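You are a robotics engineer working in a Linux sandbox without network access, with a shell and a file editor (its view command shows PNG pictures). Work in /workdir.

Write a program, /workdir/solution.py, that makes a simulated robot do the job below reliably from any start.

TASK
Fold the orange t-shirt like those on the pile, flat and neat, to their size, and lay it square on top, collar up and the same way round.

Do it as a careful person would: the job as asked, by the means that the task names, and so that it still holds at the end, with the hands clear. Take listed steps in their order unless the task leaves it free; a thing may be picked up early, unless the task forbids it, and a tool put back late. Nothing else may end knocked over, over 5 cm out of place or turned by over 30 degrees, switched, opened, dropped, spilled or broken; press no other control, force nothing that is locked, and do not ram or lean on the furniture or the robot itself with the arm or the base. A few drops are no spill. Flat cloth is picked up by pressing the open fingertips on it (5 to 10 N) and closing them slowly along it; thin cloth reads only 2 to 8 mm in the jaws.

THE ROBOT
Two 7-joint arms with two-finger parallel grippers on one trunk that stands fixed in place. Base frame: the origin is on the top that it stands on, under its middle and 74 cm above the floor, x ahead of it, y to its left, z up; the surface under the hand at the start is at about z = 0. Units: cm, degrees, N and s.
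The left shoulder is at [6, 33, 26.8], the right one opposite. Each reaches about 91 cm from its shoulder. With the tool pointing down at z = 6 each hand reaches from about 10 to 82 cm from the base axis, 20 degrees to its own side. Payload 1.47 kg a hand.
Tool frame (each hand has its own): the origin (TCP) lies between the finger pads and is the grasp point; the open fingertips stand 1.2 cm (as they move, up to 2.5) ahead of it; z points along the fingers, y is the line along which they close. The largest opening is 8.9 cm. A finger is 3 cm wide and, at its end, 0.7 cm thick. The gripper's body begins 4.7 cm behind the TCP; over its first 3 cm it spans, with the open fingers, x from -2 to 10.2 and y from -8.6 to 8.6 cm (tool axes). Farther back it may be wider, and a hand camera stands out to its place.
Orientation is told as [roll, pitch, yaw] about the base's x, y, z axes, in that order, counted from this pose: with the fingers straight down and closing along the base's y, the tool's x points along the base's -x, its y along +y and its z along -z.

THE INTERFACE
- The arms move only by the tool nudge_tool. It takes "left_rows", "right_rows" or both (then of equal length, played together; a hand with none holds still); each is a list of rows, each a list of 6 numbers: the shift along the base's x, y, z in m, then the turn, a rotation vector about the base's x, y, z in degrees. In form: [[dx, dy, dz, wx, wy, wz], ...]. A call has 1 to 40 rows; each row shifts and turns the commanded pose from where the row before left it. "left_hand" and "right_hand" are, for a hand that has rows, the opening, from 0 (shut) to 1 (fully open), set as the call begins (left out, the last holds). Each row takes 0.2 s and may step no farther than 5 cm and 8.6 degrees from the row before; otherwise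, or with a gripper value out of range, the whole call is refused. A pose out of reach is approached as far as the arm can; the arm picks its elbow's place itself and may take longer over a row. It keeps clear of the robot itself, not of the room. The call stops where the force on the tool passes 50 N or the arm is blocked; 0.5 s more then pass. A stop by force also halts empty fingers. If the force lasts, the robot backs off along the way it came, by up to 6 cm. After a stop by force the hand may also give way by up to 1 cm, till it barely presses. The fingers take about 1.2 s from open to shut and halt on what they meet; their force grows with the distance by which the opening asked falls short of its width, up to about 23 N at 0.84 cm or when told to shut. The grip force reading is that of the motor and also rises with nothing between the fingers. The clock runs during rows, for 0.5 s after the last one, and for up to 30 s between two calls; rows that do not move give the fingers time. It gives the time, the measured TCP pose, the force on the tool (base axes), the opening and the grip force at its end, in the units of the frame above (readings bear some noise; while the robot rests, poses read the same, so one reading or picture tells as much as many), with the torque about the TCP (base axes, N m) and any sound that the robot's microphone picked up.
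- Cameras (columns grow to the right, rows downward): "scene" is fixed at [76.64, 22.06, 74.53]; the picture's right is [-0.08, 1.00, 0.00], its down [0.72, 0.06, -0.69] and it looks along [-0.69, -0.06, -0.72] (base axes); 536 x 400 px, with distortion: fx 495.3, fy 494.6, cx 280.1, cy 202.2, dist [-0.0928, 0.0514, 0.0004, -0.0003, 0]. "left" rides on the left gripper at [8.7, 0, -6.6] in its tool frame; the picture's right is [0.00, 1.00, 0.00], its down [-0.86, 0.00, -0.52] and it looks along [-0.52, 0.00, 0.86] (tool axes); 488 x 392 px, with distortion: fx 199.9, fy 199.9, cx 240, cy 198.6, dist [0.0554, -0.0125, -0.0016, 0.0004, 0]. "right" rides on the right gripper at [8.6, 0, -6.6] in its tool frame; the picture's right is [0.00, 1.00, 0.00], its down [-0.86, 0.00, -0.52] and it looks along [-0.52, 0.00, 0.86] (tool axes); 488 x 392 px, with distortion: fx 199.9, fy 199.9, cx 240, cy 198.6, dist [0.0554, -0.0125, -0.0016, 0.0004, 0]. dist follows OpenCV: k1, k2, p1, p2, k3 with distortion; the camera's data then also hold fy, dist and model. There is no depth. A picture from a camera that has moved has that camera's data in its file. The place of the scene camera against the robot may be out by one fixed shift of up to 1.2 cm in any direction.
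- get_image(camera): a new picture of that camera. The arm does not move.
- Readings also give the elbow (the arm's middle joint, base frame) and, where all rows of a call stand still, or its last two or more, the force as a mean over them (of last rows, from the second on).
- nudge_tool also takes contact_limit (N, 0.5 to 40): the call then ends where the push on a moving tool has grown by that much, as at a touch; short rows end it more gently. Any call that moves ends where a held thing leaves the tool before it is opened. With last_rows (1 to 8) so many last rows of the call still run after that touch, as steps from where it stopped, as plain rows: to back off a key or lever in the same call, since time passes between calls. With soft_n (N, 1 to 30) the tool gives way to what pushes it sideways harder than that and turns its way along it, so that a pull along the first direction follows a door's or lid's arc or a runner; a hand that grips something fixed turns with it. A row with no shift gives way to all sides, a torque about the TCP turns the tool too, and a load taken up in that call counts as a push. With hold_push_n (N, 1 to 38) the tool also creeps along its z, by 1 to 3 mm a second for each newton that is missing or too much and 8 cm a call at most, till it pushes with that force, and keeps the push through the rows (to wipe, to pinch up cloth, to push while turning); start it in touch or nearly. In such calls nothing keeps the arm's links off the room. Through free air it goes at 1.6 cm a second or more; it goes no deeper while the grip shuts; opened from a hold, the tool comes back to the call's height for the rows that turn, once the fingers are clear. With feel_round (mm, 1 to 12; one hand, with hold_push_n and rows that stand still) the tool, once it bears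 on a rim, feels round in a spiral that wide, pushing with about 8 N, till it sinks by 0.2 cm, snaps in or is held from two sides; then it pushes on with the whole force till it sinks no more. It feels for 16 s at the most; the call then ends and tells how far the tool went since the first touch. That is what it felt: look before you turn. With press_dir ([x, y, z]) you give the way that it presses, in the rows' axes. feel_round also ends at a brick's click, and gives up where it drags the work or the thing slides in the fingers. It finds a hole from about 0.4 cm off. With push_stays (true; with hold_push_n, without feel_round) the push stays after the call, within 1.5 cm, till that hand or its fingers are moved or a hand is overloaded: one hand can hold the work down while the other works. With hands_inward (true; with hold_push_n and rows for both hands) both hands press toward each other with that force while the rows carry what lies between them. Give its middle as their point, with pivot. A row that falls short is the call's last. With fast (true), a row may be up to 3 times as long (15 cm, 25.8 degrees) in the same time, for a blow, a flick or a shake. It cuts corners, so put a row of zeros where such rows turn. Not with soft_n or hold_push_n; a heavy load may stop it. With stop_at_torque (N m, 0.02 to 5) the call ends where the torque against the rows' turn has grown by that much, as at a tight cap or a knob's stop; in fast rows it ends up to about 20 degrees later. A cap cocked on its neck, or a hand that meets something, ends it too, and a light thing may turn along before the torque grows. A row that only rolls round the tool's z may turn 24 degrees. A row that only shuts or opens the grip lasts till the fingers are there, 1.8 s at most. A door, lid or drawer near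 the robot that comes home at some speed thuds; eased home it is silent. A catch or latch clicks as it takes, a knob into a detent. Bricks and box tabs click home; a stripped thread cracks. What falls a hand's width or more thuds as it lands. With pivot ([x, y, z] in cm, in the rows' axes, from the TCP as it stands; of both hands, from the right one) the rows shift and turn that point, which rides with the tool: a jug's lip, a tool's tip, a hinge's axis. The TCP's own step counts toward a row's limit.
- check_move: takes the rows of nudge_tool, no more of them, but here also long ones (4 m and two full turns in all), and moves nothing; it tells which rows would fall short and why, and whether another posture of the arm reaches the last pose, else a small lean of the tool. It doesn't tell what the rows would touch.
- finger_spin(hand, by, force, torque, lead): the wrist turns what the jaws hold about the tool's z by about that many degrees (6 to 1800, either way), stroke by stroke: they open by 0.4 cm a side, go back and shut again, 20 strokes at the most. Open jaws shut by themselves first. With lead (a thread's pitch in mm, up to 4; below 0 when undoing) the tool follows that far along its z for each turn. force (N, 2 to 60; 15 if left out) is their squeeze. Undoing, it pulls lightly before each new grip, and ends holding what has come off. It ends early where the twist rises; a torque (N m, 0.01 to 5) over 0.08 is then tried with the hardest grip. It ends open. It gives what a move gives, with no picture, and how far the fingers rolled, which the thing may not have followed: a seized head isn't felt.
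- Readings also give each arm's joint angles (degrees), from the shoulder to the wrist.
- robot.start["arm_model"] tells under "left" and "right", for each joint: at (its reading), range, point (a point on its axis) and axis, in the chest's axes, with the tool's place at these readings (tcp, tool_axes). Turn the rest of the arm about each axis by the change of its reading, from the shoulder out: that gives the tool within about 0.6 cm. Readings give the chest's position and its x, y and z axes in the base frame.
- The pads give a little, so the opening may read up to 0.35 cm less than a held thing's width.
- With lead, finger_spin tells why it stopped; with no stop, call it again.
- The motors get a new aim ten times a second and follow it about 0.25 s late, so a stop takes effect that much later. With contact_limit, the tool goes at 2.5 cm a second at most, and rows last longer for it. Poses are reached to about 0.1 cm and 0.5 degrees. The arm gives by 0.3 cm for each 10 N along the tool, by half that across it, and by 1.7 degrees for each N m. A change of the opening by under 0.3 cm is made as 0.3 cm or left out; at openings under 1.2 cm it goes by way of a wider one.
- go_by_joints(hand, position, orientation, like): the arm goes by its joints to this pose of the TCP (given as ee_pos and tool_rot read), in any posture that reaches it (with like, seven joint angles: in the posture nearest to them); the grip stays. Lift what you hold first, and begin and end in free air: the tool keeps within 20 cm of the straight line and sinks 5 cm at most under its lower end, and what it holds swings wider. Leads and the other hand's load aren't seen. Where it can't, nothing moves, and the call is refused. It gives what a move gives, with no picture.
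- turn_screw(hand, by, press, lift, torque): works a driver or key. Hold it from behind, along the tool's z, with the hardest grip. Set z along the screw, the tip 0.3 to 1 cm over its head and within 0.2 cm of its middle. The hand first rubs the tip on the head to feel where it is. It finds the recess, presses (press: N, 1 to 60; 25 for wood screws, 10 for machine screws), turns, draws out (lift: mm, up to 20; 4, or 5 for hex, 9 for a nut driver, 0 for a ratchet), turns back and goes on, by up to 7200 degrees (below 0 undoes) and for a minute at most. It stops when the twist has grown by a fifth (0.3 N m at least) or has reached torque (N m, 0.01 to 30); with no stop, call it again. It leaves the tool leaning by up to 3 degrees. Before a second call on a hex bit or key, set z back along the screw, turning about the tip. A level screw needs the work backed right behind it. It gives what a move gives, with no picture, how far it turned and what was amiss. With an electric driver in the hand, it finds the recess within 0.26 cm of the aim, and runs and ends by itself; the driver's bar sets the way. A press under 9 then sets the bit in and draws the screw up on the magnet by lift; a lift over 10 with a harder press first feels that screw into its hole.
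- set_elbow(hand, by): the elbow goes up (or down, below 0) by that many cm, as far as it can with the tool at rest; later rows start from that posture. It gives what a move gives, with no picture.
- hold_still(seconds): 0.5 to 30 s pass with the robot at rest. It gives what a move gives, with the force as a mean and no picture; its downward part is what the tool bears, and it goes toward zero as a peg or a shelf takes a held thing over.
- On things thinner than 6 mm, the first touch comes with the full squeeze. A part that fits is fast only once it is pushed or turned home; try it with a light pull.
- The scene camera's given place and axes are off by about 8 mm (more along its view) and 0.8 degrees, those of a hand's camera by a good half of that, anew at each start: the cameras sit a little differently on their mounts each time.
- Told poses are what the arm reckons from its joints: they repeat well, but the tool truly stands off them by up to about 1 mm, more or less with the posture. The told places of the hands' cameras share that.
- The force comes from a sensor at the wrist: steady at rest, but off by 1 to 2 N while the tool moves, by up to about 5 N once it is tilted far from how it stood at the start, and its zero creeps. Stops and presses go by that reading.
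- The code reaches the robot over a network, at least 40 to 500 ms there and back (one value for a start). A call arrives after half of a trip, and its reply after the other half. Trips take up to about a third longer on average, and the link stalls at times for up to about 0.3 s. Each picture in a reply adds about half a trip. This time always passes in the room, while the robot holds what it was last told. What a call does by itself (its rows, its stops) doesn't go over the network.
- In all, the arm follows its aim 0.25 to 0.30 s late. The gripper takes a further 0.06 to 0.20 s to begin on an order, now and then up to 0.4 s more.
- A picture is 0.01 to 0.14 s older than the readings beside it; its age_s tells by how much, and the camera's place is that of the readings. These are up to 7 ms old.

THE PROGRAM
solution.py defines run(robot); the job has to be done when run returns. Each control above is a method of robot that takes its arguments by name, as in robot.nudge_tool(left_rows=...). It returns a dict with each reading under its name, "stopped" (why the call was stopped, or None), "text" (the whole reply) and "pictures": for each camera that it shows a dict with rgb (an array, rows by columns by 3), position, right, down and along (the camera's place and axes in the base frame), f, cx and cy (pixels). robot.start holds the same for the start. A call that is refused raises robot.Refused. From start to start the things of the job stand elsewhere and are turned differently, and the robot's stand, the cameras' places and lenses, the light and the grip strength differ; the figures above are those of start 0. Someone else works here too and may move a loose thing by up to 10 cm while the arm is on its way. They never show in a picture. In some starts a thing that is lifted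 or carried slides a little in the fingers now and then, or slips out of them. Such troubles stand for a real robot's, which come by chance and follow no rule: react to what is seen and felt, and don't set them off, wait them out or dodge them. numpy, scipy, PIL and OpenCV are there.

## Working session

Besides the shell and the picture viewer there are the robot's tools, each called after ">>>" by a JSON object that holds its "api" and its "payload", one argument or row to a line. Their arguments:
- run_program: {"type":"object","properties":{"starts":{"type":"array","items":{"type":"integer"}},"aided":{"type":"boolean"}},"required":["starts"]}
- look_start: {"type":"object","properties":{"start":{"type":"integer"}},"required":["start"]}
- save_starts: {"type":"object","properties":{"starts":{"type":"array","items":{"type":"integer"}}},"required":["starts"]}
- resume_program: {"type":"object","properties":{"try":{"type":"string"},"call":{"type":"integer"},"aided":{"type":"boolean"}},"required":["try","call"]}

Start 0 reads:
time_s: 0.0
left_ee_pos: [38.33, 37.5, 30.89]
left_tool_rot: [0.0, 0.0, -0.1]
left_force: [0.0, 0.0, 0.0]
left_torque: [0.0, 0.0, 0.0]
left_width: 8.88
left_grasp_force: 0.0
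left_joint angles: [-46.7, -35.5, 29.1, 130.9, 16.6, 81.4, 155.0]
left_elbow: [-1.21, 21.62, 53.3]
right_ee_pos: [46.19, 2.67, 33.37]
right_tool_rot: [0.0, 0.0, 0.0]
right_force: [0.0, 0.0, 0.0]
right_torque: [0.0, 0.0, 0.0]
right_width: 8.88
right_grasp_force: 0.2
right_joint angles: [35.6, 12.1, 6.9, 84.7, -1.5, 83.3, -137.4]
right_elbow: [14.71, -26.0, 54.4]
chest position: [-0.0, -0.01, 26.81]
chest axes: [[1.0, 0.0, 0.0], [0.0, 1.0, 0.0], [0.0, 0.0, 1.0]]
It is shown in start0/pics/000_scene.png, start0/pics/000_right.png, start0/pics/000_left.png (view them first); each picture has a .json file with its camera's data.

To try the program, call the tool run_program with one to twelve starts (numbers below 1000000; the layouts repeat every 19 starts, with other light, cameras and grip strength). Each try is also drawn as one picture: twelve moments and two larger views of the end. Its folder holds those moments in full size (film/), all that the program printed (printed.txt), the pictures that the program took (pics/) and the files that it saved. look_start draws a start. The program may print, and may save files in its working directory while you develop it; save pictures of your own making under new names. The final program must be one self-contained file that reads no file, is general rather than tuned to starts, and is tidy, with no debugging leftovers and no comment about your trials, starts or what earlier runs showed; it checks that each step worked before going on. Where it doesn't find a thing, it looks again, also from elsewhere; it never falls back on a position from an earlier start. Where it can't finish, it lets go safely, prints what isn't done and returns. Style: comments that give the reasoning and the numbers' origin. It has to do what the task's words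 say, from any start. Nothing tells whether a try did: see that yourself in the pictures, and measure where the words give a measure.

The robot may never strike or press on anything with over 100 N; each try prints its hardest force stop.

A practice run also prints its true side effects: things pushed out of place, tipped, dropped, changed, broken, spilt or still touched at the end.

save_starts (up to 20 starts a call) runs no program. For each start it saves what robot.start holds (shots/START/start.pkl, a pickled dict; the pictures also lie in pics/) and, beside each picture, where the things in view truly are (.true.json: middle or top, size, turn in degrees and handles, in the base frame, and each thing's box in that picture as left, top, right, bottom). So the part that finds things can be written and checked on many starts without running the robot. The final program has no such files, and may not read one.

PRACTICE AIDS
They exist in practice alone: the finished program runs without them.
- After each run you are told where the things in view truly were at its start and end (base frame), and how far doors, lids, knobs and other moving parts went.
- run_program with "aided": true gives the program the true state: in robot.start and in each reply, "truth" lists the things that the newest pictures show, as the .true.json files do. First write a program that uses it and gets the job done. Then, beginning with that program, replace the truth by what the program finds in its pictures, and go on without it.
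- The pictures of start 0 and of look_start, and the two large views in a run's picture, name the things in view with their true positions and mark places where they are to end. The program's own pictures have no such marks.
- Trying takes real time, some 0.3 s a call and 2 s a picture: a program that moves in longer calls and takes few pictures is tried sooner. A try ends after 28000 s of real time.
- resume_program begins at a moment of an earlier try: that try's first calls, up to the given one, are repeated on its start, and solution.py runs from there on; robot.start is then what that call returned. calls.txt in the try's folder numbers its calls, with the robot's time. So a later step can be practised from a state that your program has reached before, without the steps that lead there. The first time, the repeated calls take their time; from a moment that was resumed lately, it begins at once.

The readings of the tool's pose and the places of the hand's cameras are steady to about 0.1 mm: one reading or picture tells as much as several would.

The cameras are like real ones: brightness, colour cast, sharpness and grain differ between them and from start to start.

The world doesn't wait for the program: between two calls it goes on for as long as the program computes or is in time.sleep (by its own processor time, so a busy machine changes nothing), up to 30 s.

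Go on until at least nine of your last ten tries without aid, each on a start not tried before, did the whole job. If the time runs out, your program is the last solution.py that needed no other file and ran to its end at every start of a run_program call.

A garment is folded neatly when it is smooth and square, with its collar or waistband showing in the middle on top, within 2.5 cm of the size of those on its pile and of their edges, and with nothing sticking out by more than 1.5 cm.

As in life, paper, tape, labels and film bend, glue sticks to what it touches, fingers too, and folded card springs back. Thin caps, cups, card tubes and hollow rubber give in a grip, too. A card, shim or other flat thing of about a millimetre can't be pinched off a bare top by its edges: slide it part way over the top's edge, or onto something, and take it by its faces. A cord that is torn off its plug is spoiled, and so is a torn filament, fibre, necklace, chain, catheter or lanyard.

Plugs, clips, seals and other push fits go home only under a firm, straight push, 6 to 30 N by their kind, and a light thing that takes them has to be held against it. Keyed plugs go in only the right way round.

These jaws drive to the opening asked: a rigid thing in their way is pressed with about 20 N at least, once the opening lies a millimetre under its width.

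```bash
cd /workdir; ls -laR . | head -50; cat start0/pics/*.json; nproc; free -g; python3 -c "import cv2, scipy, numpy; print(cv2.__version__, scipy.__version__, numpy.__version__)"
```

```text
.:
total 16
drwxr-xr-x  4 agent agent 4096 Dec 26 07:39 .
drwxr-xr-x 22 root  root  4096 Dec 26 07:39 ..
drwxr-xr-x  2 agent agent 4096 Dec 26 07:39 pics
drwxr-xr-x  3 agent agent 4096 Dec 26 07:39 start0

./pics:
total 8
drwxr-xr-x 2 agent agent 4096 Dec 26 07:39 .
drwxr-xr-x 4 agent agent 4096 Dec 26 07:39 ..

./start0:
total 12
drwxr-xr-x 3 agent agent 4096 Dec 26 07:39 .
drwxr-xr-x 4 agent agent 4096 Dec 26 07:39 ..
drwxr-xr-x 2 agent agent 4096 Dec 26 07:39 pics

./start0/pics:
total 828
drwxr-xr-x 2 agent agent   4096 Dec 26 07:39 .
drwxr-xr-x 3 agent agent   4096 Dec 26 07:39 ..
-rw-r--r-- 1 agent agent    271 Jan  1  1970 000_left.json
-rw-r--r-- 1 agent agent 271099 Jan  1  1970 000_left.png
-rw-r--r-- 1 agent agent    267 Jan  1  1970 000_right.json
-rw-r--r-- 1 agent agent 282040 Jan  1  1970 000_right.png
-rw-r--r-- 1 agent agent    274 Jan  1  1970 000_scene.json
-rw-r--r-- 1 agent agent 268117 Jan  1  1970 000_scene.png
{"position": [29.53, 37.58, 37.52], "right": [0.003, 1.0, -0.0016], "down": [0.8559, -0.0017, 0.5172], "along": [0.5172, -0.0029, -0.8559], "f": 199.9, "cx": 240.0, "cy": 198.6, "fy": 199.9, "dist": [0.0554, -0.0125, -0.0016, 0.0004, 0], "model": "radial", "age_s": 0.03}{"position": [37.66, 2.66, 40.06], "right": [0.0007, 1.0, -0.0018], "down": [0.856, 0.0003, 0.517], "along": [0.517, -0.0019, -0.856], "f": 199.9, "cx": 240.0, "cy": 198.6, "fy": 199.9, "dist": [0.0554, -0.0125, -0.0016, 0.0004, 0], "model": "radial", "age_s": 0.029}{"position": [76.64, 22.06, 74.53], "right": [-0.0806, 0.9967, 0.0], "down": [0.7194, 0.0582, -0.6922], "along": [-0.6899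, -0.0558, -0.7217], "f": 495.3, "cx": 280.1, "cy": 202.2, "fy": 494.6, "dist": [-0.0928, 0.0514, 0.0004, -0.0003, 0], "model": "radial", "age_s": 0.084}2
               total        used        free      shared  buff/cache   available
Mem:               3           0           3           0           0           3
Swap:              0           0           0
4.12.0 1.16.1 2.3.5
```

View /workdir/start0/pics/000_scene.png

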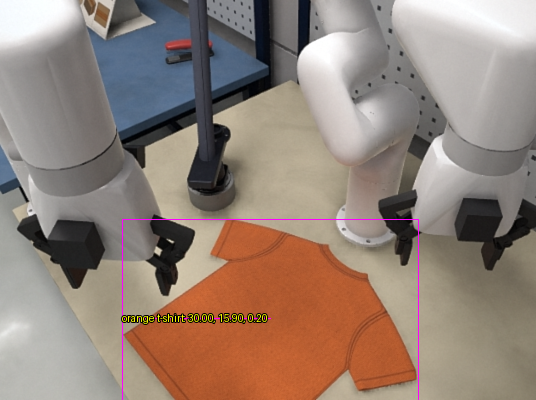

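View /workdir/start0/pics/000_left.png

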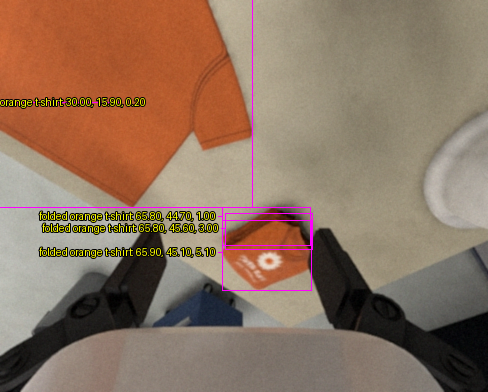

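View /workdir/start0/pics/000_right.png

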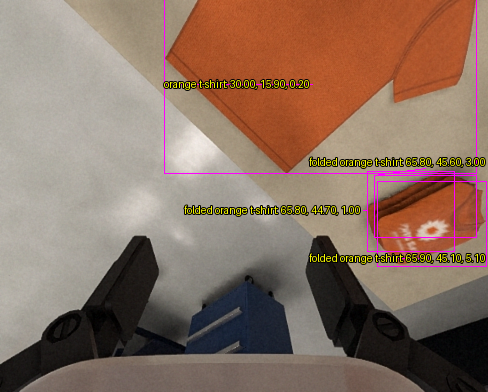

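>>> {"api": "save_starts", "payload": {
  "starts": [0,1,2,3,4,5,6,7,8,9,10,11,12,13,14,15,16,17,18]
}}

```text
shots/0: start.pkl, pics/000_scene.true.json, pics/000_right.true.json, pics/000_left.true.json
shots/1: start.pkl, pics/000_scene.true.json, pics/000_right.true.json, pics/000_left.true.json
shots/2: start.pkl, pics/000_scene.true.json, pics/000_right.true.json, pics/000_left.true.json
shots/3: start.pkl, pics/000_scene.true.json, pics/000_right.true.json, pics/000_left.true.json
shots/4: start.pkl, pics/000_scene.true.json, pics/000_right.true.json, pics/000_left.true.json
shots/5: start.pkl, pics/000_scene.true.json, pics/000_right.true.json, pics/000_left.true.json
shots/6: start.pkl, pics/000_scene.true.json, pics/000_right.true.json, pics/000_left.true.json
shots/7: start.pkl, pics/000_scene.true.json, pics/000_right.true.json, pics/000_left.true.json
shots/8: start.pkl, pics/000_scene.true.json, pics/000_right.true.json, pics/000_left.true.json
shots/9: start.pkl, pics/000_scene.true.json, pics/000_right.true.json, pics/000_left.true.json
shots/10: start.pkl, pics/000_scene.true.json, pics/000_right.true.json, pics/000_left.true.json
shots/11: start.pkl, pics/000_scene.true.json, pics/000_right.true.json, pics/000_left.true.json
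shots/12: start.pkl, pics/000_scene.true.json, pics/000_right.true.json, pics/000_left.true.json
shots/13: start.pkl, pics/000_scene.true.json, pics/000_right.true.json, pics/000_left.true.json
shots/14: start.pkl, pics/000_scene.true.json, pics/000_right.true.json, pics/000_left.true.json
shots/15: start.pkl, pics/000_scene.true.json, pics/000_right.true.json, pics/000_left.true.json
shots/16: start.pkl, pics/000_scene.true.json, pics/000_right.true.json, pics/000_left.true.json
shots/17: start.pkl, pics/000_scene.true.json, pics/000_right.true.json, pics/000_left.true.json
shots/18: start.pkl, pics/000_scene.true.json, pics/000_right.true.json, pics/000_left.true.json
```

>>> {"api": "look_start", "payload": {
  "start": 1
}}

```text
time_s: 0.0
left_ee_pos: [44.0, 46.58, 24.92]
left_tool_rot: [-0.1, 0.0, 0.0]
left_force: [0.0, 0.0, 0.0]
left_torque: [0.0, 0.0, 0.0]
left_width: 8.88
left_grasp_force: 0.0
left_joint angles: [-72.3, -20.5, 47.0, 127.1, 16.1, 68.0, 146.8]
left_elbow: [7.49, 25.3, 55.52]
right_ee_pos: [45.67, 7.38, 26.95]
right_tool_rot: [0.1, -0.1, 0.0]
right_force: [0.0, 0.0, 0.0]
right_torque: [0.0, 0.0, 0.0]
right_width: 8.88
right_grasp_force: 0.1
right_joint angles: [32.4, 18.1, 15.8, 87.7, -5.0, 74.7, -131.3]
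right_elbow: [16.99, -24.31, 53.09]
chest position: [-0.0, -0.02, 26.81]
chest axes: [[1.0, 0.0004, 0.0], [-0.0004, 1.0, 0.0], [0.0, 0.0, 1.0]]
pictures: runs/002_start1/pics/000_scene.png, runs/002_start1/pics/000_right.png, runs/002_start1/pics/000_left.png
```

```bash
cd /workdir; cat shots/0/pics/*.true.json; echo; python3 -c "
import pickle
d=pickle.load(open('shots/0/start.pkl','rb'))
for k,v in d.items():
    if k=='pictures':
        for c,p in v.items(): print(c,{a:(b if a!='rgb' else b.shape) for a,b in p.items()})
    else: print(k,repr(v))
"; ls shots/0/pics; which gcc g++ cc clang; pip list 2>/dev/null
```

```text
{"time_s": 0.0, "things": [{"name": "orange t-shirt", "centre": [30.0, 15.9, 0.2], "corners": [[55.3, 13.5, 0.2], [37.8, 39.8, 0.3], [7.1, 5.6, 0.3], [35.2, -8.9, 0.3]], "top_z": 0.8, "own_corners": [[55.3, 13.5, 0.2], [35.2, -8.9, 0.3], [7.1, 5.6, 0.3], [37.8, 39.8, 0.3]], "lies_open": 1.0, "neck": [16.6, 28.0, 0.2], "box": [-12, -5, 252, 207]}, {"name": "folded orange t-shirt", "centre": [65.9, 45.1, 5.1], "size": [18.0, 19.9, 2.0], "yaw": 34.0, "tilt": 0, "foot_top_z": [4.1, 6.1], "box": [222, 220, 311, 290]}, {"name": "folded orange t-shirt", "centre": [65.8, 45.6, 3.0], "size": [18.0, 19.9, 2.0], "yaw": 35.0, "tilt": 0, "foot_top_z": [1.8, 4.3], "box": [225, 213, 312, 249]}, {"name": "folded orange t-shirt", "centre": [65.8, 44.7, 1.0], "size": [18.0, 19.9, 2.0], "yaw": 33.0, "tilt": 0, "foot_top_z": [-0.2, 2.2], "box": [222, 207, 310, 245]}]}{"time_s": 0.0, "things": [{"name": "orange t-shirt", "centre": [30.0, 15.9, 0.2], "corners": [[55.3, 13.5, 0.2], [37.8, 39.8, 0.3], [7.1, 5.6, 0.3], [35.2, -8.9, 0.3]], "top_z": 0.8, "own_corners": [[55.3, 13.5, 0.2], [35.2, -8.9, 0.3], [7.1, 5.6, 0.3], [37.8, 39.8, 0.3]], "lies_open": 1.0, "neck": [16.6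, 28.0, 0.2], "box": [164, -5, 476, 173]}, {"name": "folded orange t-shirt", "centre": [65.9, 45.1, 5.1], "size": [18.0, 19.9, 2.0], "yaw": 34.0, "tilt": 0, "foot_top_z": [4.1, 6.1], "box": [377, 181, 486, 266]}, {"name": "folded orange t-shirt", "centre": [65.8, 45.6, 3.0], "size": [18.0, 19.9, 2.0], "yaw": 35.0, "tilt": 0, "foot_top_z": [1.8, 4.3], "box": [374, 175, 476, 237]}, {"name": "folded orange t-shirt", "centre": [65.8, 44.7, 1.0], "size": [18.0, 19.9, 2.0], "yaw": 33.0, "tilt": 0, "foot_top_z": [-0.2, 2.2], "box": [367, 171, 454, 251]}]}{"time_s": 0.0, "things": [{"name": "orange t-shirt", "centre": [30.0, 15.9, 0.2], "corners": [[55.3, 13.5, 0.2], [37.8, 39.8, 0.3], [7.1, 5.6, 0.3], [35.2, -8.9, 0.3]], "top_z": 0.8, "own_corners": [[55.3, 13.5, 0.2], [35.2, -8.9, 0.3], [7.1, 5.6, 0.3], [37.8, 39.8, 0.3]], "lies_open": 1.0, "neck": [16.6, 28.0, 0.2], "box": [122, 219, 418, 412]}, {"name": "folded orange t-shirt", "centre": [65.9, 45.1, 5.1], "size": [18.0, 19.9, 2.0], "yaw": 34.0, "tilt": 0, "foot_top_z": [4.1, 6.1]}, {"name": "folded orange t-shirt", "centre": [65.8, 45.6, 3.0], "size": [18.0, 19.9, 2.0], "yaw": 35.0, "tilt": 0, "foot_top_z": [1.8, 4.3]}, {"name": "folded orange t-shirt", "centre": [65.8, 44.7, 1.0], "size": [18.0, 19.9, 2.0], "yaw": 33.0, "tilt": 0, "foot_top_z": [-0.2, 2.2]}]}
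stopped None
text 'time_s: 0.0\nleft_ee_pos: [38.33, 37.5, 30.89]\nleft_tool_rot: [0.0, 0.0, -0.1]\nleft_force: [0.0, 0.0, 0.0]\nleft_torque: [0.0, 0.0, 0.0]\nleft_width: 8.88\nleft_grasp_force: 0.0\nleft_joint angles: [-46.7, -35.5, 29.1, 130.9, 16.6, 81.4, 155.0]\nleft_elbow: [-1.21, 21.62, 53.3]\nright_ee_pos: [46.19, 2.67, 33.37]\nright_tool_rot: [0.0, 0.0, 0.0]\nright_force: [0.0, 0.0, 0.0]\nright_torque: [0.0, 0.0, 0.0]\nright_width: 8.88\nright_grasp_force: 0.2\nright_joint angles: [35.6, 12.1, 6.9, 84.7, -1.5, 83.3, -137.4]\nright_elbow: [14.71, -26.0, 54.4]\nchest position: [-0.0, -0.01, 26.81]\nchest axes: [[1.0, 0.0, 0.0], [0.0, 1.0, 0.0], [0.0, 0.0, 1.0]]'
time_s 0.0
left_ee_pos [38.33, 37.5, 30.89]
left_tool_rot [0.0, 0.0, -0.1]
left_force [0.0, 0.0, 0.0]
left_torque [0.0, 0.0, 0.0]
left_width 8.88
left_grasp_force 0.0
left_joint angles [-46.7, -35.5, 29.1, 130.9, 16.6, 81.4, 155.0]
left_elbow [-1.21, 21.62, 53.3]
right_ee_pos [46.19, 2.67, 33.37]
right_tool_rot [0.0, 0.0, 0.0]
right_force [0.0, 0.0, 0.0]
right_torque [0.0, 0.0, 0.0]
right_width 8.88
right_grasp_force 0.2
right_joint angles [35.6, 12.1, 6.9, 84.7, -1.5, 83.3, -137.4]
right_elbow [14.71, -26.0, 54.4]
chest position [-0.0, -0.01, 26.81]
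chest axes [[1.0, 0.0, 0.0], [0.0, 1.0, 0.0], [0.0, 0.0, 1.0]]
scene {'position': array([76.64, 22.06, 74.53]), 'right': array([-0.0806,  0.9967,  0.    ]), 'down': array([ 0.7194,  0.0582, -0.6922]), 'along': array([-0.6899, -0.0558, -0.7217]), 'f': 495.3, 'cx': 280.1, 'cy': 202.2, 'fy': 494.6, 'dist': array([-0.0928,  0.0514,  0.0004, -0.0003,  0.    ]), 'model': 'radial', 'age_s': 0.084, 'rgb': (400, 536, 3)}
right {'position': array([37.66,  2.66, 40.06]), 'right': array([ 7.0e-04,  1.0e+00, -1.8e-03]), 'down': array([8.56e-01, 3.00e-04, 5.17e-01]), 'along': array([ 0.517 , -0.0019, -0.856 ]), 'f': 199.9, 'cx': 240.0, 'cy': 198.6, 'fy': 199.9, 'dist': array([ 0.0554, -0.0125, -0.0016,  0.0004,  0.    ]), 'model': 'radial', 'age_s': 0.029, 'rgb': (392, 488, 3)}
left {'position': array([29.53, 37.58, 37.52]), 'right': array([ 0.003 ,  1.    , -0.0016]), 'down': array([ 0.8559, -0.0017,  0.5172]), 'along': array([ 0.5172, -0.0029, -0.8559]), 'f': 199.9, 'cx': 240.0, 'cy': 198.6, 'fy': 199.9, 'dist': array([ 0.0554, -0.0125, -0.0016,  0.0004,  0.    ]), 'model': 'radial', 'age_s': 0.03, 'rgb': (392, 488, 3)}
arm_model {'left': {'at': [-46.67, -35.46, 29.06, 130.86, 16.58, 81.37, 155.02], 'range': [[-175.0, 175.0], [-116.0, 118.0], [-175.0, 175.0], [-3.0, 181.0], [-175.0, 175.0], [-95.0, 178.0], [-175.0, 175.0]], 'point': [[6.0, 33.0, 0.0], [6.0, 33.0, 0.0], [-5.66, 20.64, 23.87], [-1.24, 21.6, 26.53], [31.42, 34.3, 28.76], [31.42, 34.3, 28.76], [38.32, 37.5, 19.07]], 'axis': [[0.0, 0.0, -1.0], [-0.7274, 0.6862, 0.0], [0.398, 0.422, -0.8145], [-0.3644, 0.8876, 0.2818], [-0.8972, -0.4157, 0.1493], [-0.4205, 0.9073, -0.0004], [-0.0008, 0.0, 1.0]], 'slides': [False, False, False, False, False, False, False], 'tcp': [38.34, 37.5, 4.09], 'tool_axes': [[-1.0, 0.0021, -0.0008],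 [0.0021, 1.0, 0.0], [0.0008, 0.0, -1.0]]}, 'right': {'at': [35.61, 12.06, 6.95, 84.72, -1.47, 83.29, -137.43], 'range': [[-175.0, 175.0], [-116.0, 118.0], [-175.0, 175.0], [-3.0, 181.0], [-175.0, 175.0], [-95.0, 178.0], [-175.0, 175.0]], 'point': [[6.0, -33.0, 0.0], [6.0, -33.0, 0.0], [10.98, -29.44, 28.66], [14.75, -25.95, 27.57], [40.6, -2.47, 31.27], [40.6, -2.47, 31.27], [46.2, 2.67, 21.58]], 'axis': [[0.0, 0.0, 1.0], [-0.5823, 0.813, 0.0], [0.1698, 0.1216, 0.9779], [-0.6741, 0.7382, 0.0253], [0.7314, 0.6719, -0.1165], [-0.6766, 0.7364, -0.0003], [0.0004, 0.0, -1.0]], 'slides': [False, False, False, False, False, False, False], 'tcp': [46.2, 2.67, 6.6], 'tool_axes': [[-1.0, -0.0002, -0.0004], [-0.0002, 1.0, 0.0], [0.0004, 0.0, -1.0]]}}
000_left.json
000_left.png
000_left.true.json
000_right.json
000_right.png
000_right.true.json
000_scene.json
000_scene.png
000_scene.true.jsonwhich: no gcc in (/usr/local/sbin:/usr/local/bin:/usr/sbin:/usr/bin:/sbin:/bin)
which: no g++ in (/usr/local/sbin:/usr/local/bin:/usr/sbin:/usr/bin:/sbin:/bin)
which: no cc in (/usr/local/sbin:/usr/local/bin:/usr/sbin:/usr/bin:/sbin:/bin)
which: no clang in (/usr/local/sbin:/usr/local/bin:/usr/sbin:/usr/bin:/sbin:/bin)
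```

```bash
cd /workdir; mkdir -p tmp; python3 -c "
import pickle, numpy as np, cv2
for g in range(0,19,4):
    rows=[]
    for s in range(g,min(g+4,19)):
        d=pickle.load(open(f'shots/{s}/start.pkl','rb'))
        ims=[]
        for c in ['scene','left','right']:
            im=d['pictures'][c]['rgb'][:,:,::-1].copy()
            im=cv2.copyMakeBorder(im,0,400-im.shape[0],0,0,0)
            cv2.putText(im,f'{s} {c}',(5,20),0,0.7,(0,255,0),2)
            ims.append(im)
        rows.append(np.hstack(ims))
    cv2.imwrite(f'tmp/m{g}.png',np.vstack(rows))
"
python3 -c "
import json,glob,pickle
for s in range(19):
    seen={}
    for f in glob.glob(f'/workdir/shots/{s}/pics/*.true.json'):
        j=json.load(open(f))
        L=j if isinstance(j,list) else j.get('things',j)
        for t in L:
            t=dict(t); t.pop('box',None); t.pop('box_px',None)
            seen[json.dumps(t)]=1
    d=pickle.load(open(f'/workdir/shots/{s}/start.pkl','rb'))
    print(s,d['left_ee_pos'],d['right_ee_pos'],d['pictures']['scene']['position'],d['pictures']['scene']['along'])
    for k in sorted(seen): print('   ',k)
"
```

```text
0 [38.33, 37.5, 30.89] [46.19, 2.67, 33.37] [76.64 22.06 74.53] [-0.6899 -0.0558 -0.7217]
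    {"name": "folded orange t-shirt", "centre": [65.8, 44.7, 1.0], "size": [18.0, 19.9, 2.0], "yaw": 33.0, "tilt": 0, "foot_top_z": [-0.2, 2.2]}
    {"name": "folded orange t-shirt", "centre": [65.8, 45.6, 3.0], "size": [18.0, 19.9, 2.0], "yaw": 35.0, "tilt": 0, "foot_top_z": [1.8, 4.3]}
    {"name": "folded orange t-shirt", "centre": [65.9, 45.1, 5.1], "size": [18.0, 19.9, 2.0], "yaw": 34.0, "tilt": 0, "foot_top_z": [4.1, 6.1]}
    {"name": "orange t-shirt", "centre": [30.0, 15.9, 0.2], "corners": [[55.3, 13.5, 0.2], [37.8, 39.8, 0.3], [7.1, 5.6, 0.3], [35.2, -8.9, 0.3]], "top_z": 0.8, "own_corners": [[55.3, 13.5, 0.2], [35.2, -8.9, 0.3], [7.1, 5.6, 0.3], [37.8, 39.8, 0.3]], "lies_open": 1.0, "neck": [16.6, 28.0, 0.2]}
1 [44.0, 46.58, 24.92] [45.67, 7.38, 26.95] [88.81 26.14 67.64] [-0.7912  0.0072 -0.6116]
    {"name": "folded orange t-shirt", "centre": [66.7, 45.6, 1.0], "size": [18.0, 19.9, 2.0], "yaw": 18.0, "tilt": 0, "foot_top_z": [-0.2, 2.2]}
    {"name": "folded orange t-shirt", "centre": [66.7, 46.0, 5.1], "size": [18.0, 19.9, 2.0], "yaw": 20.0, "tilt": 0, "foot_top_z": [4.1, 6.1]}
    {"name": "folded orange t-shirt", "centre": [67.0, 46.4, 3.0], "size": [18.0, 19.9, 2.0], "yaw": 21.0, "tilt": 0, "foot_top_z": [1.8, 4.3]}
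    {"name": "hard hat", "centre": [46.6, 87.7, 7.0], "size": [22.5, 28.6, 14.0], "yaw": 125.0, "tilt": 0, "foot_top_z": [0.0, 14.1]}
    {"name": "orange t-shirt", "centre": [30.2, 14.2, 0.2], "corners": [[55.7, 13.8, 0.2], [36.2, 38.7, 0.3], [8.2, 2.1, 0.3], [37.4, -10.2, 0.3]], "top_z": 0.9, "own_corners": [[55.7, 13.8, 0.2], [37.4, -10.2, 0.3], [8.2, 2.1, 0.3], [36.2, 38.7, 0.3]], "lies_open": 1.0, "neck": [15.9, 25.2, 0.2]}
2 [37.21, 45.61, 32.69] [46.08, 4.33, 27.32] [94.5  17.37 62.03] [-0.8325  0.0988 -0.5452]
    {"name": "folded orange t-shirt", "centre": [63.2, 44.8, 1.0], "size": [18.0, 19.9, 2.0], "yaw": 42.0, "tilt": 0, "foot_top_z": [-0.2, 2.2]}
    {"name": "folded orange t-shirt", "centre": [63.2, 45.7, 3.0], "size": [18.0, 19.9, 2.0], "yaw": 44.0, "tilt": 0, "foot_top_z": [1.8, 4.3]}
    {"name": "folded orange t-shirt", "centre": [63.5, 45.0, 5.1], "size": [18.0, 19.9, 2.0], "yaw": 43.0, "tilt": 0, "foot_top_z": [4.1, 6.1]}
    {"name": "orange t-shirt", "centre": [30.4, 15.2, 0.2], "corners": [[55.8, 13.8, 0.2], [37.2, 39.4, 0.3], [7.9, 3.9, 0.3], [36.6, -9.4, 0.3]], "top_z": 0.8, "own_corners": [[55.8, 13.8, 0.2], [36.6, -9.4, 0.3], [7.9, 3.9, 0.3], [37.2, 39.4, 0.3]], "lies_open": 1.0, "neck": [16.5, 26.7, 0.2]}
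3 [43.46, 47.13, 26.13] [46.23, 1.95, 29.03] [89.87 42.2  64.29] [-0.7816 -0.2793 -0.5577]
    {"name": "folded orange t-shirt", "centre": [68.1, 40.5, 1.0], "size": [18.0, 19.9, 2.0], "yaw": 25.0, "tilt": 0, "foot_top_z": [-0.2, 2.2]}
    {"name": "folded orange t-shirt", "centre": [68.2, 40.9, 5.1], "size": [18.0, 19.9, 2.0], "yaw": 26.0, "tilt": 0, "foot_top_z": [4.1, 6.1]}
    {"name": "folded orange t-shirt", "centre": [68.3, 41.4, 3.0], "size": [18.0, 19.9, 2.0], "yaw": 27.0, "tilt": 0, "foot_top_z": [1.8, 4.3]}
    {"name": "hard hat", "centre": [46.7, 87.7, 7.0], "size": [22.5, 28.6, 14.0], "yaw": 125.0, "tilt": 0, "foot_top_z": [0.0, 14.1]}
    {"name": "orange t-shirt", "centre": [33.3, 15.7, 0.2], "corners": [[58.6, 13.3, 0.2], [41.2, 39.6, 0.3], [10.4, 5.3, 0.3], [38.5, -9.2, 0.3]], "top_z": 0.8, "own_corners": [[58.6, 13.3, 0.2], [38.5, -9.2, 0.3], [10.4, 5.3, 0.3], [41.2, 39.6, 0.3]], "lies_open": 1.0, "neck": [19.9, 27.8, 0.2]}
4 [45.32, 43.71, 29.34] [38.88, 4.68, 30.74] [73.54 61.42 62.16] [-0.574  -0.6145 -0.5412]
    {"name": "folded orange t-shirt", "centre": [59.7, 40.2, 1.0], "size": [18.0, 19.9, 2.0], "yaw": 17.0, "tilt": 0, "foot_top_z": [-0.2, 2.2]}
    {"name": "folded orange t-shirt", "centre": [59.7, 40.7, 5.1], "size": [18.0, 19.9, 2.0], "yaw": 19.0, "tilt": 0, "foot_top_z": [4.1, 6.1]}
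    {"name": "folded orange t-shirt", "centre": [60.0, 41.0, 3.0], "size": [18.0, 19.9, 2.0], "yaw": 20.0, "tilt": 0, "foot_top_z": [1.8, 4.3]}
    {"name": "orange t-shirt", "centre": [30.1, 12.8, 0.2], "corners": [[42.3, 34.9, 0.3], [5.7, 6.9, 0.3], [30.6, -12.6, 0.3], [54.5, 5.7, 0.2]], "top_z": 0.9, "own_corners": [[54.5, 5.7, 0.2], [30.6, -12.6, 0.3], [5.7, 6.9, 0.3], [42.3, 34.9, 0.3]], "lies_open": 1.0, "neck": [19.2, 27.1, 0.2]}
5 [41.87, 48.56, 27.71] [46.19, -0.67, 26.38] [101.07   9.5   58.33] [-0.8525  0.1838 -0.4893]
    {"name": "folded orange t-shirt", "centre": [61.9, 43.3, 1.0], "size": [18.0, 19.9, 2.0], "yaw": 16.0, "tilt": 0, "foot_top_z": [-0.2, 2.2]}
    {"name": "folded orange t-shirt", "centre": [61.9, 43.8, 5.1], "size": [18.0, 19.9, 2.0], "yaw": 17.0, "tilt": 0, "foot_top_z": [4.1, 6.1]}
    {"name": "folded orange t-shirt", "centre": [62.2, 44.1, 3.0], "size": [18.0, 19.9, 2.0], "yaw": 18.0, "tilt": 0, "foot_top_z": [1.8, 4.3]}
    {"name": "hard hat", "centre": [46.7, 87.7, 7.0], "size": [22.5, 28.6, 14.0], "yaw": 125.0, "tilt": 0, "foot_top_z": [0.0, 14.1]}
    {"name": "orange t-shirt", "centre": [33.1, 20.1, 0.2], "corners": [[58.2, 16.2, 0.2], [42.3, 43.5, 0.3], [9.7, 11.0, 0.3], [36.9, -5.1, 0.3]], "top_z": 0.8, "own_corners": [[58.2, 16.2, 0.2], [36.9, -5.1, 0.3], [9.7, 11.0, 0.3], [42.3, 43.5, 0.3]], "lies_open": 1.0, "neck": [20.4, 32.8, 0.2]}
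6 [39.61, 50.41, 31.62] [46.3, -0.05, 26.97] [ 81.   -27.67  61.67] [-0.6084  0.5996 -0.5199]
    {"name": "folded orange t-shirt", "centre": [63.2, 38.2, 1.0], "size": [18.0, 19.9, 2.0], "yaw": 13.0, "tilt": 0, "foot_top_z": [-0.2, 2.2]}
    {"name": "folded orange t-shirt", "centre": [63.3, 38.9, 5.1], "size": [18.0, 19.9, 2.0], "yaw": 14.0, "tilt": 0, "foot_top_z": [4.1, 6.1]}
    {"name": "folded orange t-shirt", "centre": [63.7, 39.1, 3.0], "size": [18.0, 19.9, 2.0], "yaw": 15.0, "tilt": 0, "foot_top_z": [1.8, 4.3]}
    {"name": "hard hat", "centre": [46.7, 87.7, 7.0], "size": [22.5, 28.6, 14.0], "yaw": 125.0, "tilt": 0, "foot_top_z": [0.0, 14.1]}
    {"name": "orange t-shirt", "centre": [28.9, 14.2, 0.2], "corners": [[54.3, 12.1, 0.2], [36.3, 38.2, 0.3], [6.2, 3.4, 0.3], [34.5, -10.6, 0.3]], "top_z": 0.8, "own_corners": [[54.3, 12.1, 0.2], [34.5, -10.6, 0.3], [6.2, 3.4, 0.3], [36.3, 38.2, 0.3]], "lies_open": 1.0, "neck": [15.3, 26.0, 0.2]}
7 [37.44, 52.24, 34.19] [38.66, 6.34, 30.09] [79.35 30.21 77.73] [-0.6845 -0.0074 -0.729 ]
    {"name": "folded orange t-shirt", "centre": [62.4, 44.7, 3.0], "size": [18.0, 19.9, 2.0], "yaw": 66.0, "tilt": 0, "foot_top_z": [1.8, 4.3]}
    {"name": "folded orange t-shirt", "centre": [62.7, 44.0, 1.0], "size": [18.0, 19.9, 2.0], "yaw": 64.0, "tilt": 0, "foot_top_z": [-0.2, 2.2]}
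    {"name": "folded orange t-shirt", "centre": [63.0, 44.6, 5.1], "size": [18.0, 19.9, 2.0], "yaw": 65.0, "tilt": 0, "foot_top_z": [4.1, 6.1]}
    {"name": "orange t-shirt", "centre": [31.2, 16.9, 0.2], "corners": [[56.6, 17.8, 0.2], [35.9, 41.6, 0.3], [9.9, 3.6, 0.3], [39.6, -7.1, 0.3]], "top_z": 0.8, "own_corners": [[56.6, 17.8, 0.2], [39.6, -7.1, 0.3], [9.9, 3.6, 0.3], [35.9, 41.6, 0.3]], "lies_open": 1.0, "neck": [16.3, 27.1, 0.2]}
8 [32.1, 42.55, 24.01] [46.3, 0.77, 29.9] [ 73.9  -21.01  63.3 ] [-0.5966  0.507  -0.6221]
    {"name": "folded orange t-shirt", "centre": [65.5, 45.9, 1.0], "size": [18.0, 19.9, 2.0], "yaw": 34.0, "tilt": 0, "foot_top_z": [-0.2, 2.2]}
    {"name": "folded orange t-shirt", "centre": [65.6, 46.7, 3.0], "size": [18.0, 19.9, 2.0], "yaw": 37.0, "tilt": 0, "foot_top_z": [1.8, 4.3]}
    {"name": "folded orange t-shirt", "centre": [65.7, 46.2, 5.1], "size": [18.0, 19.9, 2.0], "yaw": 35.0, "tilt": 0, "foot_top_z": [4.1, 6.1]}
    {"name": "orange t-shirt", "centre": [34.3, 15.1, 0.2], "corners": [[44.2, 38.2, 0.3], [10.5, 6.8, 0.3], [37.2, -10.1, 0.3], [59.2, 10.4, 0.2]], "top_z": 0.9, "own_corners": [[59.2, 10.4, 0.2], [37.2, -10.1, 0.3], [10.5, 6.8, 0.3], [44.2, 38.2, 0.3]], "lies_open": 1.0, "neck": [22.0, 28.3, 0.2]}
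9 [39.51, 52.44, 28.88] [45.82, 6.59, 27.51] [68.91 67.12 68.02] [-0.4957 -0.6068 -0.6214]
    {"name": "folded orange t-shirt", "centre": [64.1, 41.5, 3.0], "size": [18.0, 19.9, 2.0], "yaw": 58.0, "tilt": 0, "foot_top_z": [1.8, 4.3]}
    {"name": "folded orange t-shirt", "centre": [64.3, 40.7, 1.0], "size": [18.0, 19.9, 2.0], "yaw": 56.0, "tilt": 0, "foot_top_z": [-0.2, 2.2]}
    {"name": "folded orange t-shirt", "centre": [64.7, 41.3, 5.1], "size": [18.0, 19.9, 2.0], "yaw": 57.0, "tilt": 0, "foot_top_z": [4.1, 6.1]}
    {"name": "hard hat", "centre": [46.6, 87.7, 7.0], "size": [22.5, 28.6, 14.0], "yaw": 125.0, "tilt": 0, "foot_top_z": [0.0, 14.1]}
    {"name": "orange t-shirt", "centre": [32.3, 13.1, 0.2], "corners": [[57.6, 10.2, 0.2], [40.6, 36.8, 0.3], [9.2, 3.1, 0.3], [37.1, -11.9, 0.3]], "top_z": 0.8, "own_corners": [[57.6, 10.2, 0.2], [37.1, -11.9, 0.3], [9.2, 3.1, 0.3], [40.6, 36.8, 0.3]], "lies_open": 1.0, "neck": [19.1, 25.3, 0.2]}
10 [41.32, 44.24, 30.51] [45.96, 5.65, 25.96] [80.32 32.81 73.83] [-0.708  -0.1361 -0.6929]
    {"name": "folded orange t-shirt", "centre": [63.6, 42.2, 1.0], "size": [18.0, 19.9, 2.0], "yaw": 25.0, "tilt": 0, "foot_top_z": [-0.2, 2.2]}
    {"name": "folded orange t-shirt", "centre": [63.7, 42.6, 5.1], "size": [18.0, 19.9, 2.0], "yaw": 26.0, "tilt": 0, "foot_top_z": [4.1, 6.1]}
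    {"name": "folded orange t-shirt", "centre": [63.8, 43.0, 3.0], "size": [18.0, 19.9, 2.0], "yaw": 27.0, "tilt": 0, "foot_top_z": [1.8, 4.3]}
    {"name": "orange t-shirt", "centre": [33.6, 15.4, 0.2], "corners": [[58.9, 13.8, 0.2], [40.7, 39.6, 0.3], [11.0, 4.3, 0.3], [39.6, -9.3, 0.3]], "top_z": 0.8, "own_corners": [[58.9, 13.8, 0.2], [39.6, -9.3, 0.3], [11.0, 4.3, 0.3], [40.7, 39.6, 0.3]], "lies_open": 1.0, "neck": [19.8, 27.0, 0.2]}
11 [41.78, 48.64, 28.59] [50.06, 5.75, 26.8] [73.78 68.18 60.42] [-0.5318 -0.6768 -0.5091]
    {"name": "folded orange t-shirt", "centre": [64.2, 40.9, 5.1], "size": [18.0, 19.9, 2.0], "yaw": 18.0, "tilt": 0, "foot_top_z": [4.1, 6.1]}
    {"name": "folded orange t-shirt", "centre": [64.3, 40.5, 1.0], "size": [18.0, 19.9, 2.0], "yaw": 16.0, "tilt": 0, "foot_top_z": [-0.2, 2.2]}
    {"name": "folded orange t-shirt", "centre": [64.6, 41.2, 3.0], "size": [18.0, 19.9, 2.0], "yaw": 19.0, "tilt": 0, "foot_top_z": [1.8, 4.3]}
    {"name": "hard hat", "centre": [46.6, 87.7, 7.0], "size": [22.5, 28.6, 14.0], "yaw": 125.0, "tilt": 0, "foot_top_z": [0.0, 14.1]}
    {"name": "orange t-shirt", "centre": [30.8, 15.2, 0.2], "corners": [[56.1, 12.8, 0.2], [38.6, 39.2, 0.3], [7.9, 4.8, 0.3], [36.1, -9.6, 0.3]], "top_z": 0.8, "own_corners": [[56.1, 12.8, 0.2], [36.1, -9.6, 0.3], [7.9, 4.8, 0.3], [38.6, 39.2, 0.3]], "lies_open": 1.0, "neck": [17.4, 27.2, 0.2]}
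12 [37.05, 42.37, 33.97] [38.66, 6.37, 30.66] [85.26 45.06 58.19] [-0.7935 -0.3163 -0.52  ]
    {"name": "folded orange t-shirt", "centre": [64.4, 47.7, 3.0], "size": [18.0, 19.9, 2.0], "yaw": 57.0, "tilt": 0, "foot_top_z": [1.8, 4.3]}
    {"name": "folded orange t-shirt", "centre": [64.5, 46.9, 1.0], "size": [18.0, 19.9, 2.0], "yaw": 54.0, "tilt": 0, "foot_top_z": [-0.2, 2.2]}
    {"name": "folded orange t-shirt", "centre": [65.0, 47.5, 5.1], "size": [18.0, 19.9, 2.0], "yaw": 55.0, "tilt": 0, "foot_top_z": [4.1, 6.1]}
    {"name": "orange t-shirt", "centre": [33.0, 12.6, 0.2], "corners": [[58.2, 8.6, 0.2], [42.3, 36.0, 0.3], [9.5, 3.7, 0.3], [36.7, -12.5, 0.3]], "top_z": 0.8, "own_corners": [[58.2, 8.6, 0.2], [36.7, -12.5, 0.3], [9.5, 3.7, 0.3], [42.3, 36.0, 0.3]], "lies_open": 1.0, "neck": [20.4, 25.5, 0.2]}
13 [40.15, 48.29, 30.49] [46.17, 2.82, 33.49] [65.11 59.51 74.35] [-0.4218 -0.5644 -0.7096]
    {"name": "folded orange t-shirt", "centre": [59.7, 35.5, 3.0], "size": [18.0, 19.9, 2.0], "yaw": 78.0, "tilt": 0, "foot_top_z": [1.8, 4.3]}
    {"name": "folded orange t-shirt", "centre": [59.8, 35.0, 5.1], "size": [18.0, 19.9, 2.0], "yaw": 77.0, "tilt": 0, "foot_top_z": [4.1, 6.1]}
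    {"name": "folded orange t-shirt", "centre": [60.1, 34.7, 1.0], "size": [18.0, 19.9, 2.0], "yaw": 75.0, "tilt": 0, "foot_top_z": [-0.2, 2.2]}
    {"name": "hard hat", "centre": [43.1, 84.1, 7.0], "size": [22.5, 28.6, 14.0], "yaw": 125.0, "tilt": 0, "foot_top_z": [0.0, 14.1]}
    {"name": "orange t-shirt", "centre": [28.4, 13.5, 0.2], "corners": [[53.6, 10.2, 0.2], [37.2, 37.1, 0.3], [5.2, 4.0, 0.3], [32.7, -11.5, 0.3]], "top_z": 0.8, "own_corners": [[53.6, 10.2, 0.2], [32.7, -11.5, 0.3], [5.2, 4.0, 0.3], [37.2, 37.1, 0.3]], "lies_open": 1.0, "neck": [15.5, 26.1, 0.2]}
14 [40.89, 49.4, 26.88] [46.25, 1.98, 27.97] [95.99 27.25 62.87] [-0.8425 -0.0352 -0.5376]
    {"name": "folded orange t-shirt", "centre": [64.1, 44.6, 3.0], "size": [18.0, 19.9, 2.0], "yaw": 57.0, "tilt": 0, "foot_top_z": [1.8, 4.3]}
    {"name": "folded orange t-shirt", "centre": [64.2, 43.8, 1.0], "size": [18.0, 19.9, 2.0], "yaw": 54.0, "tilt": 0, "foot_top_z": [-0.2, 2.2]}
    {"name": "folded orange t-shirt", "centre": [64.7, 44.4, 5.1], "size": [18.0, 19.9, 2.0], "yaw": 56.0, "tilt": 0, "foot_top_z": [4.1, 6.1]}
    {"name": "hard hat", "centre": [46.7, 87.7, 7.0], "size": [22.5, 28.6, 14.0], "yaw": 125.0, "tilt": 0, "foot_top_z": [0.0, 14.1]}
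    {"name": "orange t-shirt", "centre": [31.1, 13.8, 0.2], "corners": [[56.3, 10.3, 0.2], [39.9, 37.4, 0.3], [7.8, 4.4, 0.3], [35.3, -11.2, 0.3]], "top_z": 0.8, "own_corners": [[56.3, 10.3, 0.2], [35.3, -11.2, 0.3], [7.8, 4.4, 0.3], [39.9, 37.4, 0.3]], "lies_open": 1.0, "neck": [18.2, 26.4, 0.2]}
15 [40.11, 41.41, 28.63] [46.23, 0.04, 25.48] [65.1 54.7 70.7] [-0.4357 -0.5808 -0.6876]
    {"name": "folded orange t-shirt", "centre": [62.1, 41.8, 3.0], "size": [18.0, 19.9, 2.0], "yaw": 78.0, "tilt": 0, "foot_top_z": [1.8, 4.3]}
    {"name": "folded orange t-shirt", "centre": [62.2, 41.4, 5.1], "size": [18.0, 19.9, 2.0], "yaw": 77.0, "tilt": 0, "foot_top_z": [4.1, 6.1]}
    {"name": "folded orange t-shirt", "centre": [62.4, 41.1, 1.0], "size": [18.0, 19.9, 2.0], "yaw": 75.0, "tilt": 0, "foot_top_z": [-0.2, 2.2]}
    {"name": "orange t-shirt", "centre": [29.2, 11.5, 0.2], "corners": [[54.5, 9.2, 0.2], [36.9, 35.4, 0.3], [6.4, 1.0, 0.3], [34.5, -13.4, 0.3]], "top_z": 0.8, "own_corners": [[54.5, 9.2, 0.2], [34.5, -13.4, 0.3], [6.4, 1.0, 0.3], [36.9, 35.4, 0.3]], "lies_open": 1.0, "neck": [15.7, 23.5, 0.2]}
16 [43.94, 46.6, 24.02] [46.31, 0.13, 30.22] [98.21 34.91 57.11] [-0.8589 -0.1765 -0.4809]
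    {"name": "folded orange t-shirt", "centre": [63.1, 44.6, 3.0], "size": [18.0, 19.9, 2.0], "yaw": 63.0, "tilt": 0, "foot_top_z": [1.8, 4.3]}
    {"name": "folded orange t-shirt", "centre": [63.4, 43.9, 1.0], "size": [18.0, 19.9, 2.0], "yaw": 60.0, "tilt": 0, "foot_top_z": [-0.2, 2.2]}
    {"name": "folded orange t-shirt", "centre": [63.7, 44.5, 5.1], "size": [18.0, 19.9, 2.0], "yaw": 62.0, "tilt": 0, "foot_top_z": [4.1, 6.1]}
    {"name": "hard hat", "centre": [46.7, 87.7, 7.0], "size": [22.5, 28.6, 14.0], "yaw": 125.0, "tilt": 0, "foot_top_z": [0.0, 14.1]}
    {"name": "orange t-shirt", "centre": [34.7, 16.0, 0.2], "corners": [[45.8, 38.6, 0.3], [10.6, 8.9, 0.3], [36.4, -9.4, 0.3], [59.4, 10.1, 0.2]], "top_z": 0.8, "own_corners": [[59.4, 10.1, 0.2], [36.4, -9.4, 0.3], [10.6, 8.9, 0.3], [45.8, 38.6, 0.3]], "lies_open": 1.0, "neck": [23.1, 29.7, 0.2]}
17 [41.13, 44.41, 30.64] [38.63, 6.53, 30.18] [65.56 63.99 64.33] [-0.4832 -0.6528 -0.5834]
    {"name": "folded orange t-shirt", "centre": [60.0, 44.5, 3.0], "size": [18.0, 19.9, 2.0], "yaw": 54.0, "tilt": 0, "foot_top_z": [1.8, 4.3]}
    {"name": "folded orange t-shirt", "centre": [60.1, 43.7, 1.0], "size": [18.0, 19.9, 2.0], "yaw": 52.0, "tilt": 0, "foot_top_z": [-0.2, 2.2]}
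    {"name": "folded orange t-shirt", "centre": [60.5, 44.2, 5.1], "size": [18.0, 19.9, 2.0], "yaw": 53.0, "tilt": 0, "foot_top_z": [4.1, 6.1]}
    {"name": "orange t-shirt", "centre": [30.7, 16.1, 0.2], "corners": [[56.1, 15.1, 0.2], [37.2, 40.4, 0.3], [8.5, 4.5, 0.3], [37.3, -8.4, 0.3]], "top_z": 0.8, "own_corners": [[56.1, 15.1, 0.2], [37.3, -8.4, 0.3], [8.5, 4.5, 0.3], [37.2, 40.4, 0.3]], "lies_open": 1.0, "neck": [16.7, 27.4, 0.2]}
18 [40.16, 49.96, 26.16] [50.3, 0.88, 25.26] [93.9  45.87 60.51] [-0.8104 -0.3147 -0.4942]
    {"name": "folded orange t-shirt", "centre": [64.6, 46.5, 1.0], "size": [18.0, 19.9, 2.0], "yaw": 36.0, "tilt": 0, "foot_top_z": [-0.2, 2.2]}
    {"name": "folded orange t-shirt", "centre": [64.6, 47.4, 3.0], "size": [18.0, 19.9, 2.0], "yaw": 39.0, "tilt": 0, "foot_top_z": [1.8, 4.3]}
    {"name": "folded orange t-shirt", "centre": [64.7, 46.8, 5.1], "size": [18.0, 19.9, 2.0], "yaw": 38.0, "tilt": 0, "foot_top_z": [4.1, 6.1]}
    {"name": "hard hat", "centre": [46.7, 87.7, 7.0], "size": [22.5, 28.6, 14.0], "yaw": 125.0, "tilt": 0, "foot_top_z": [0.0, 14.1]}
    {"name": "orange t-shirt", "centre": [30.6, 14.5, 0.2], "corners": [[55.9, 11.7, 0.2], [38.8, 38.3, 0.3], [7.6, 4.4, 0.3], [35.5, -10.5, 0.3]], "top_z": 0.8, "own_corners": [[55.9, 11.7, 0.2], [35.5, -10.5, 0.3], [7.6, 4.4, 0.3], [38.8, 38.3, 0.3]], "lies_open": 1.0, "neck": [17.4, 26.7, 0.2]}
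```

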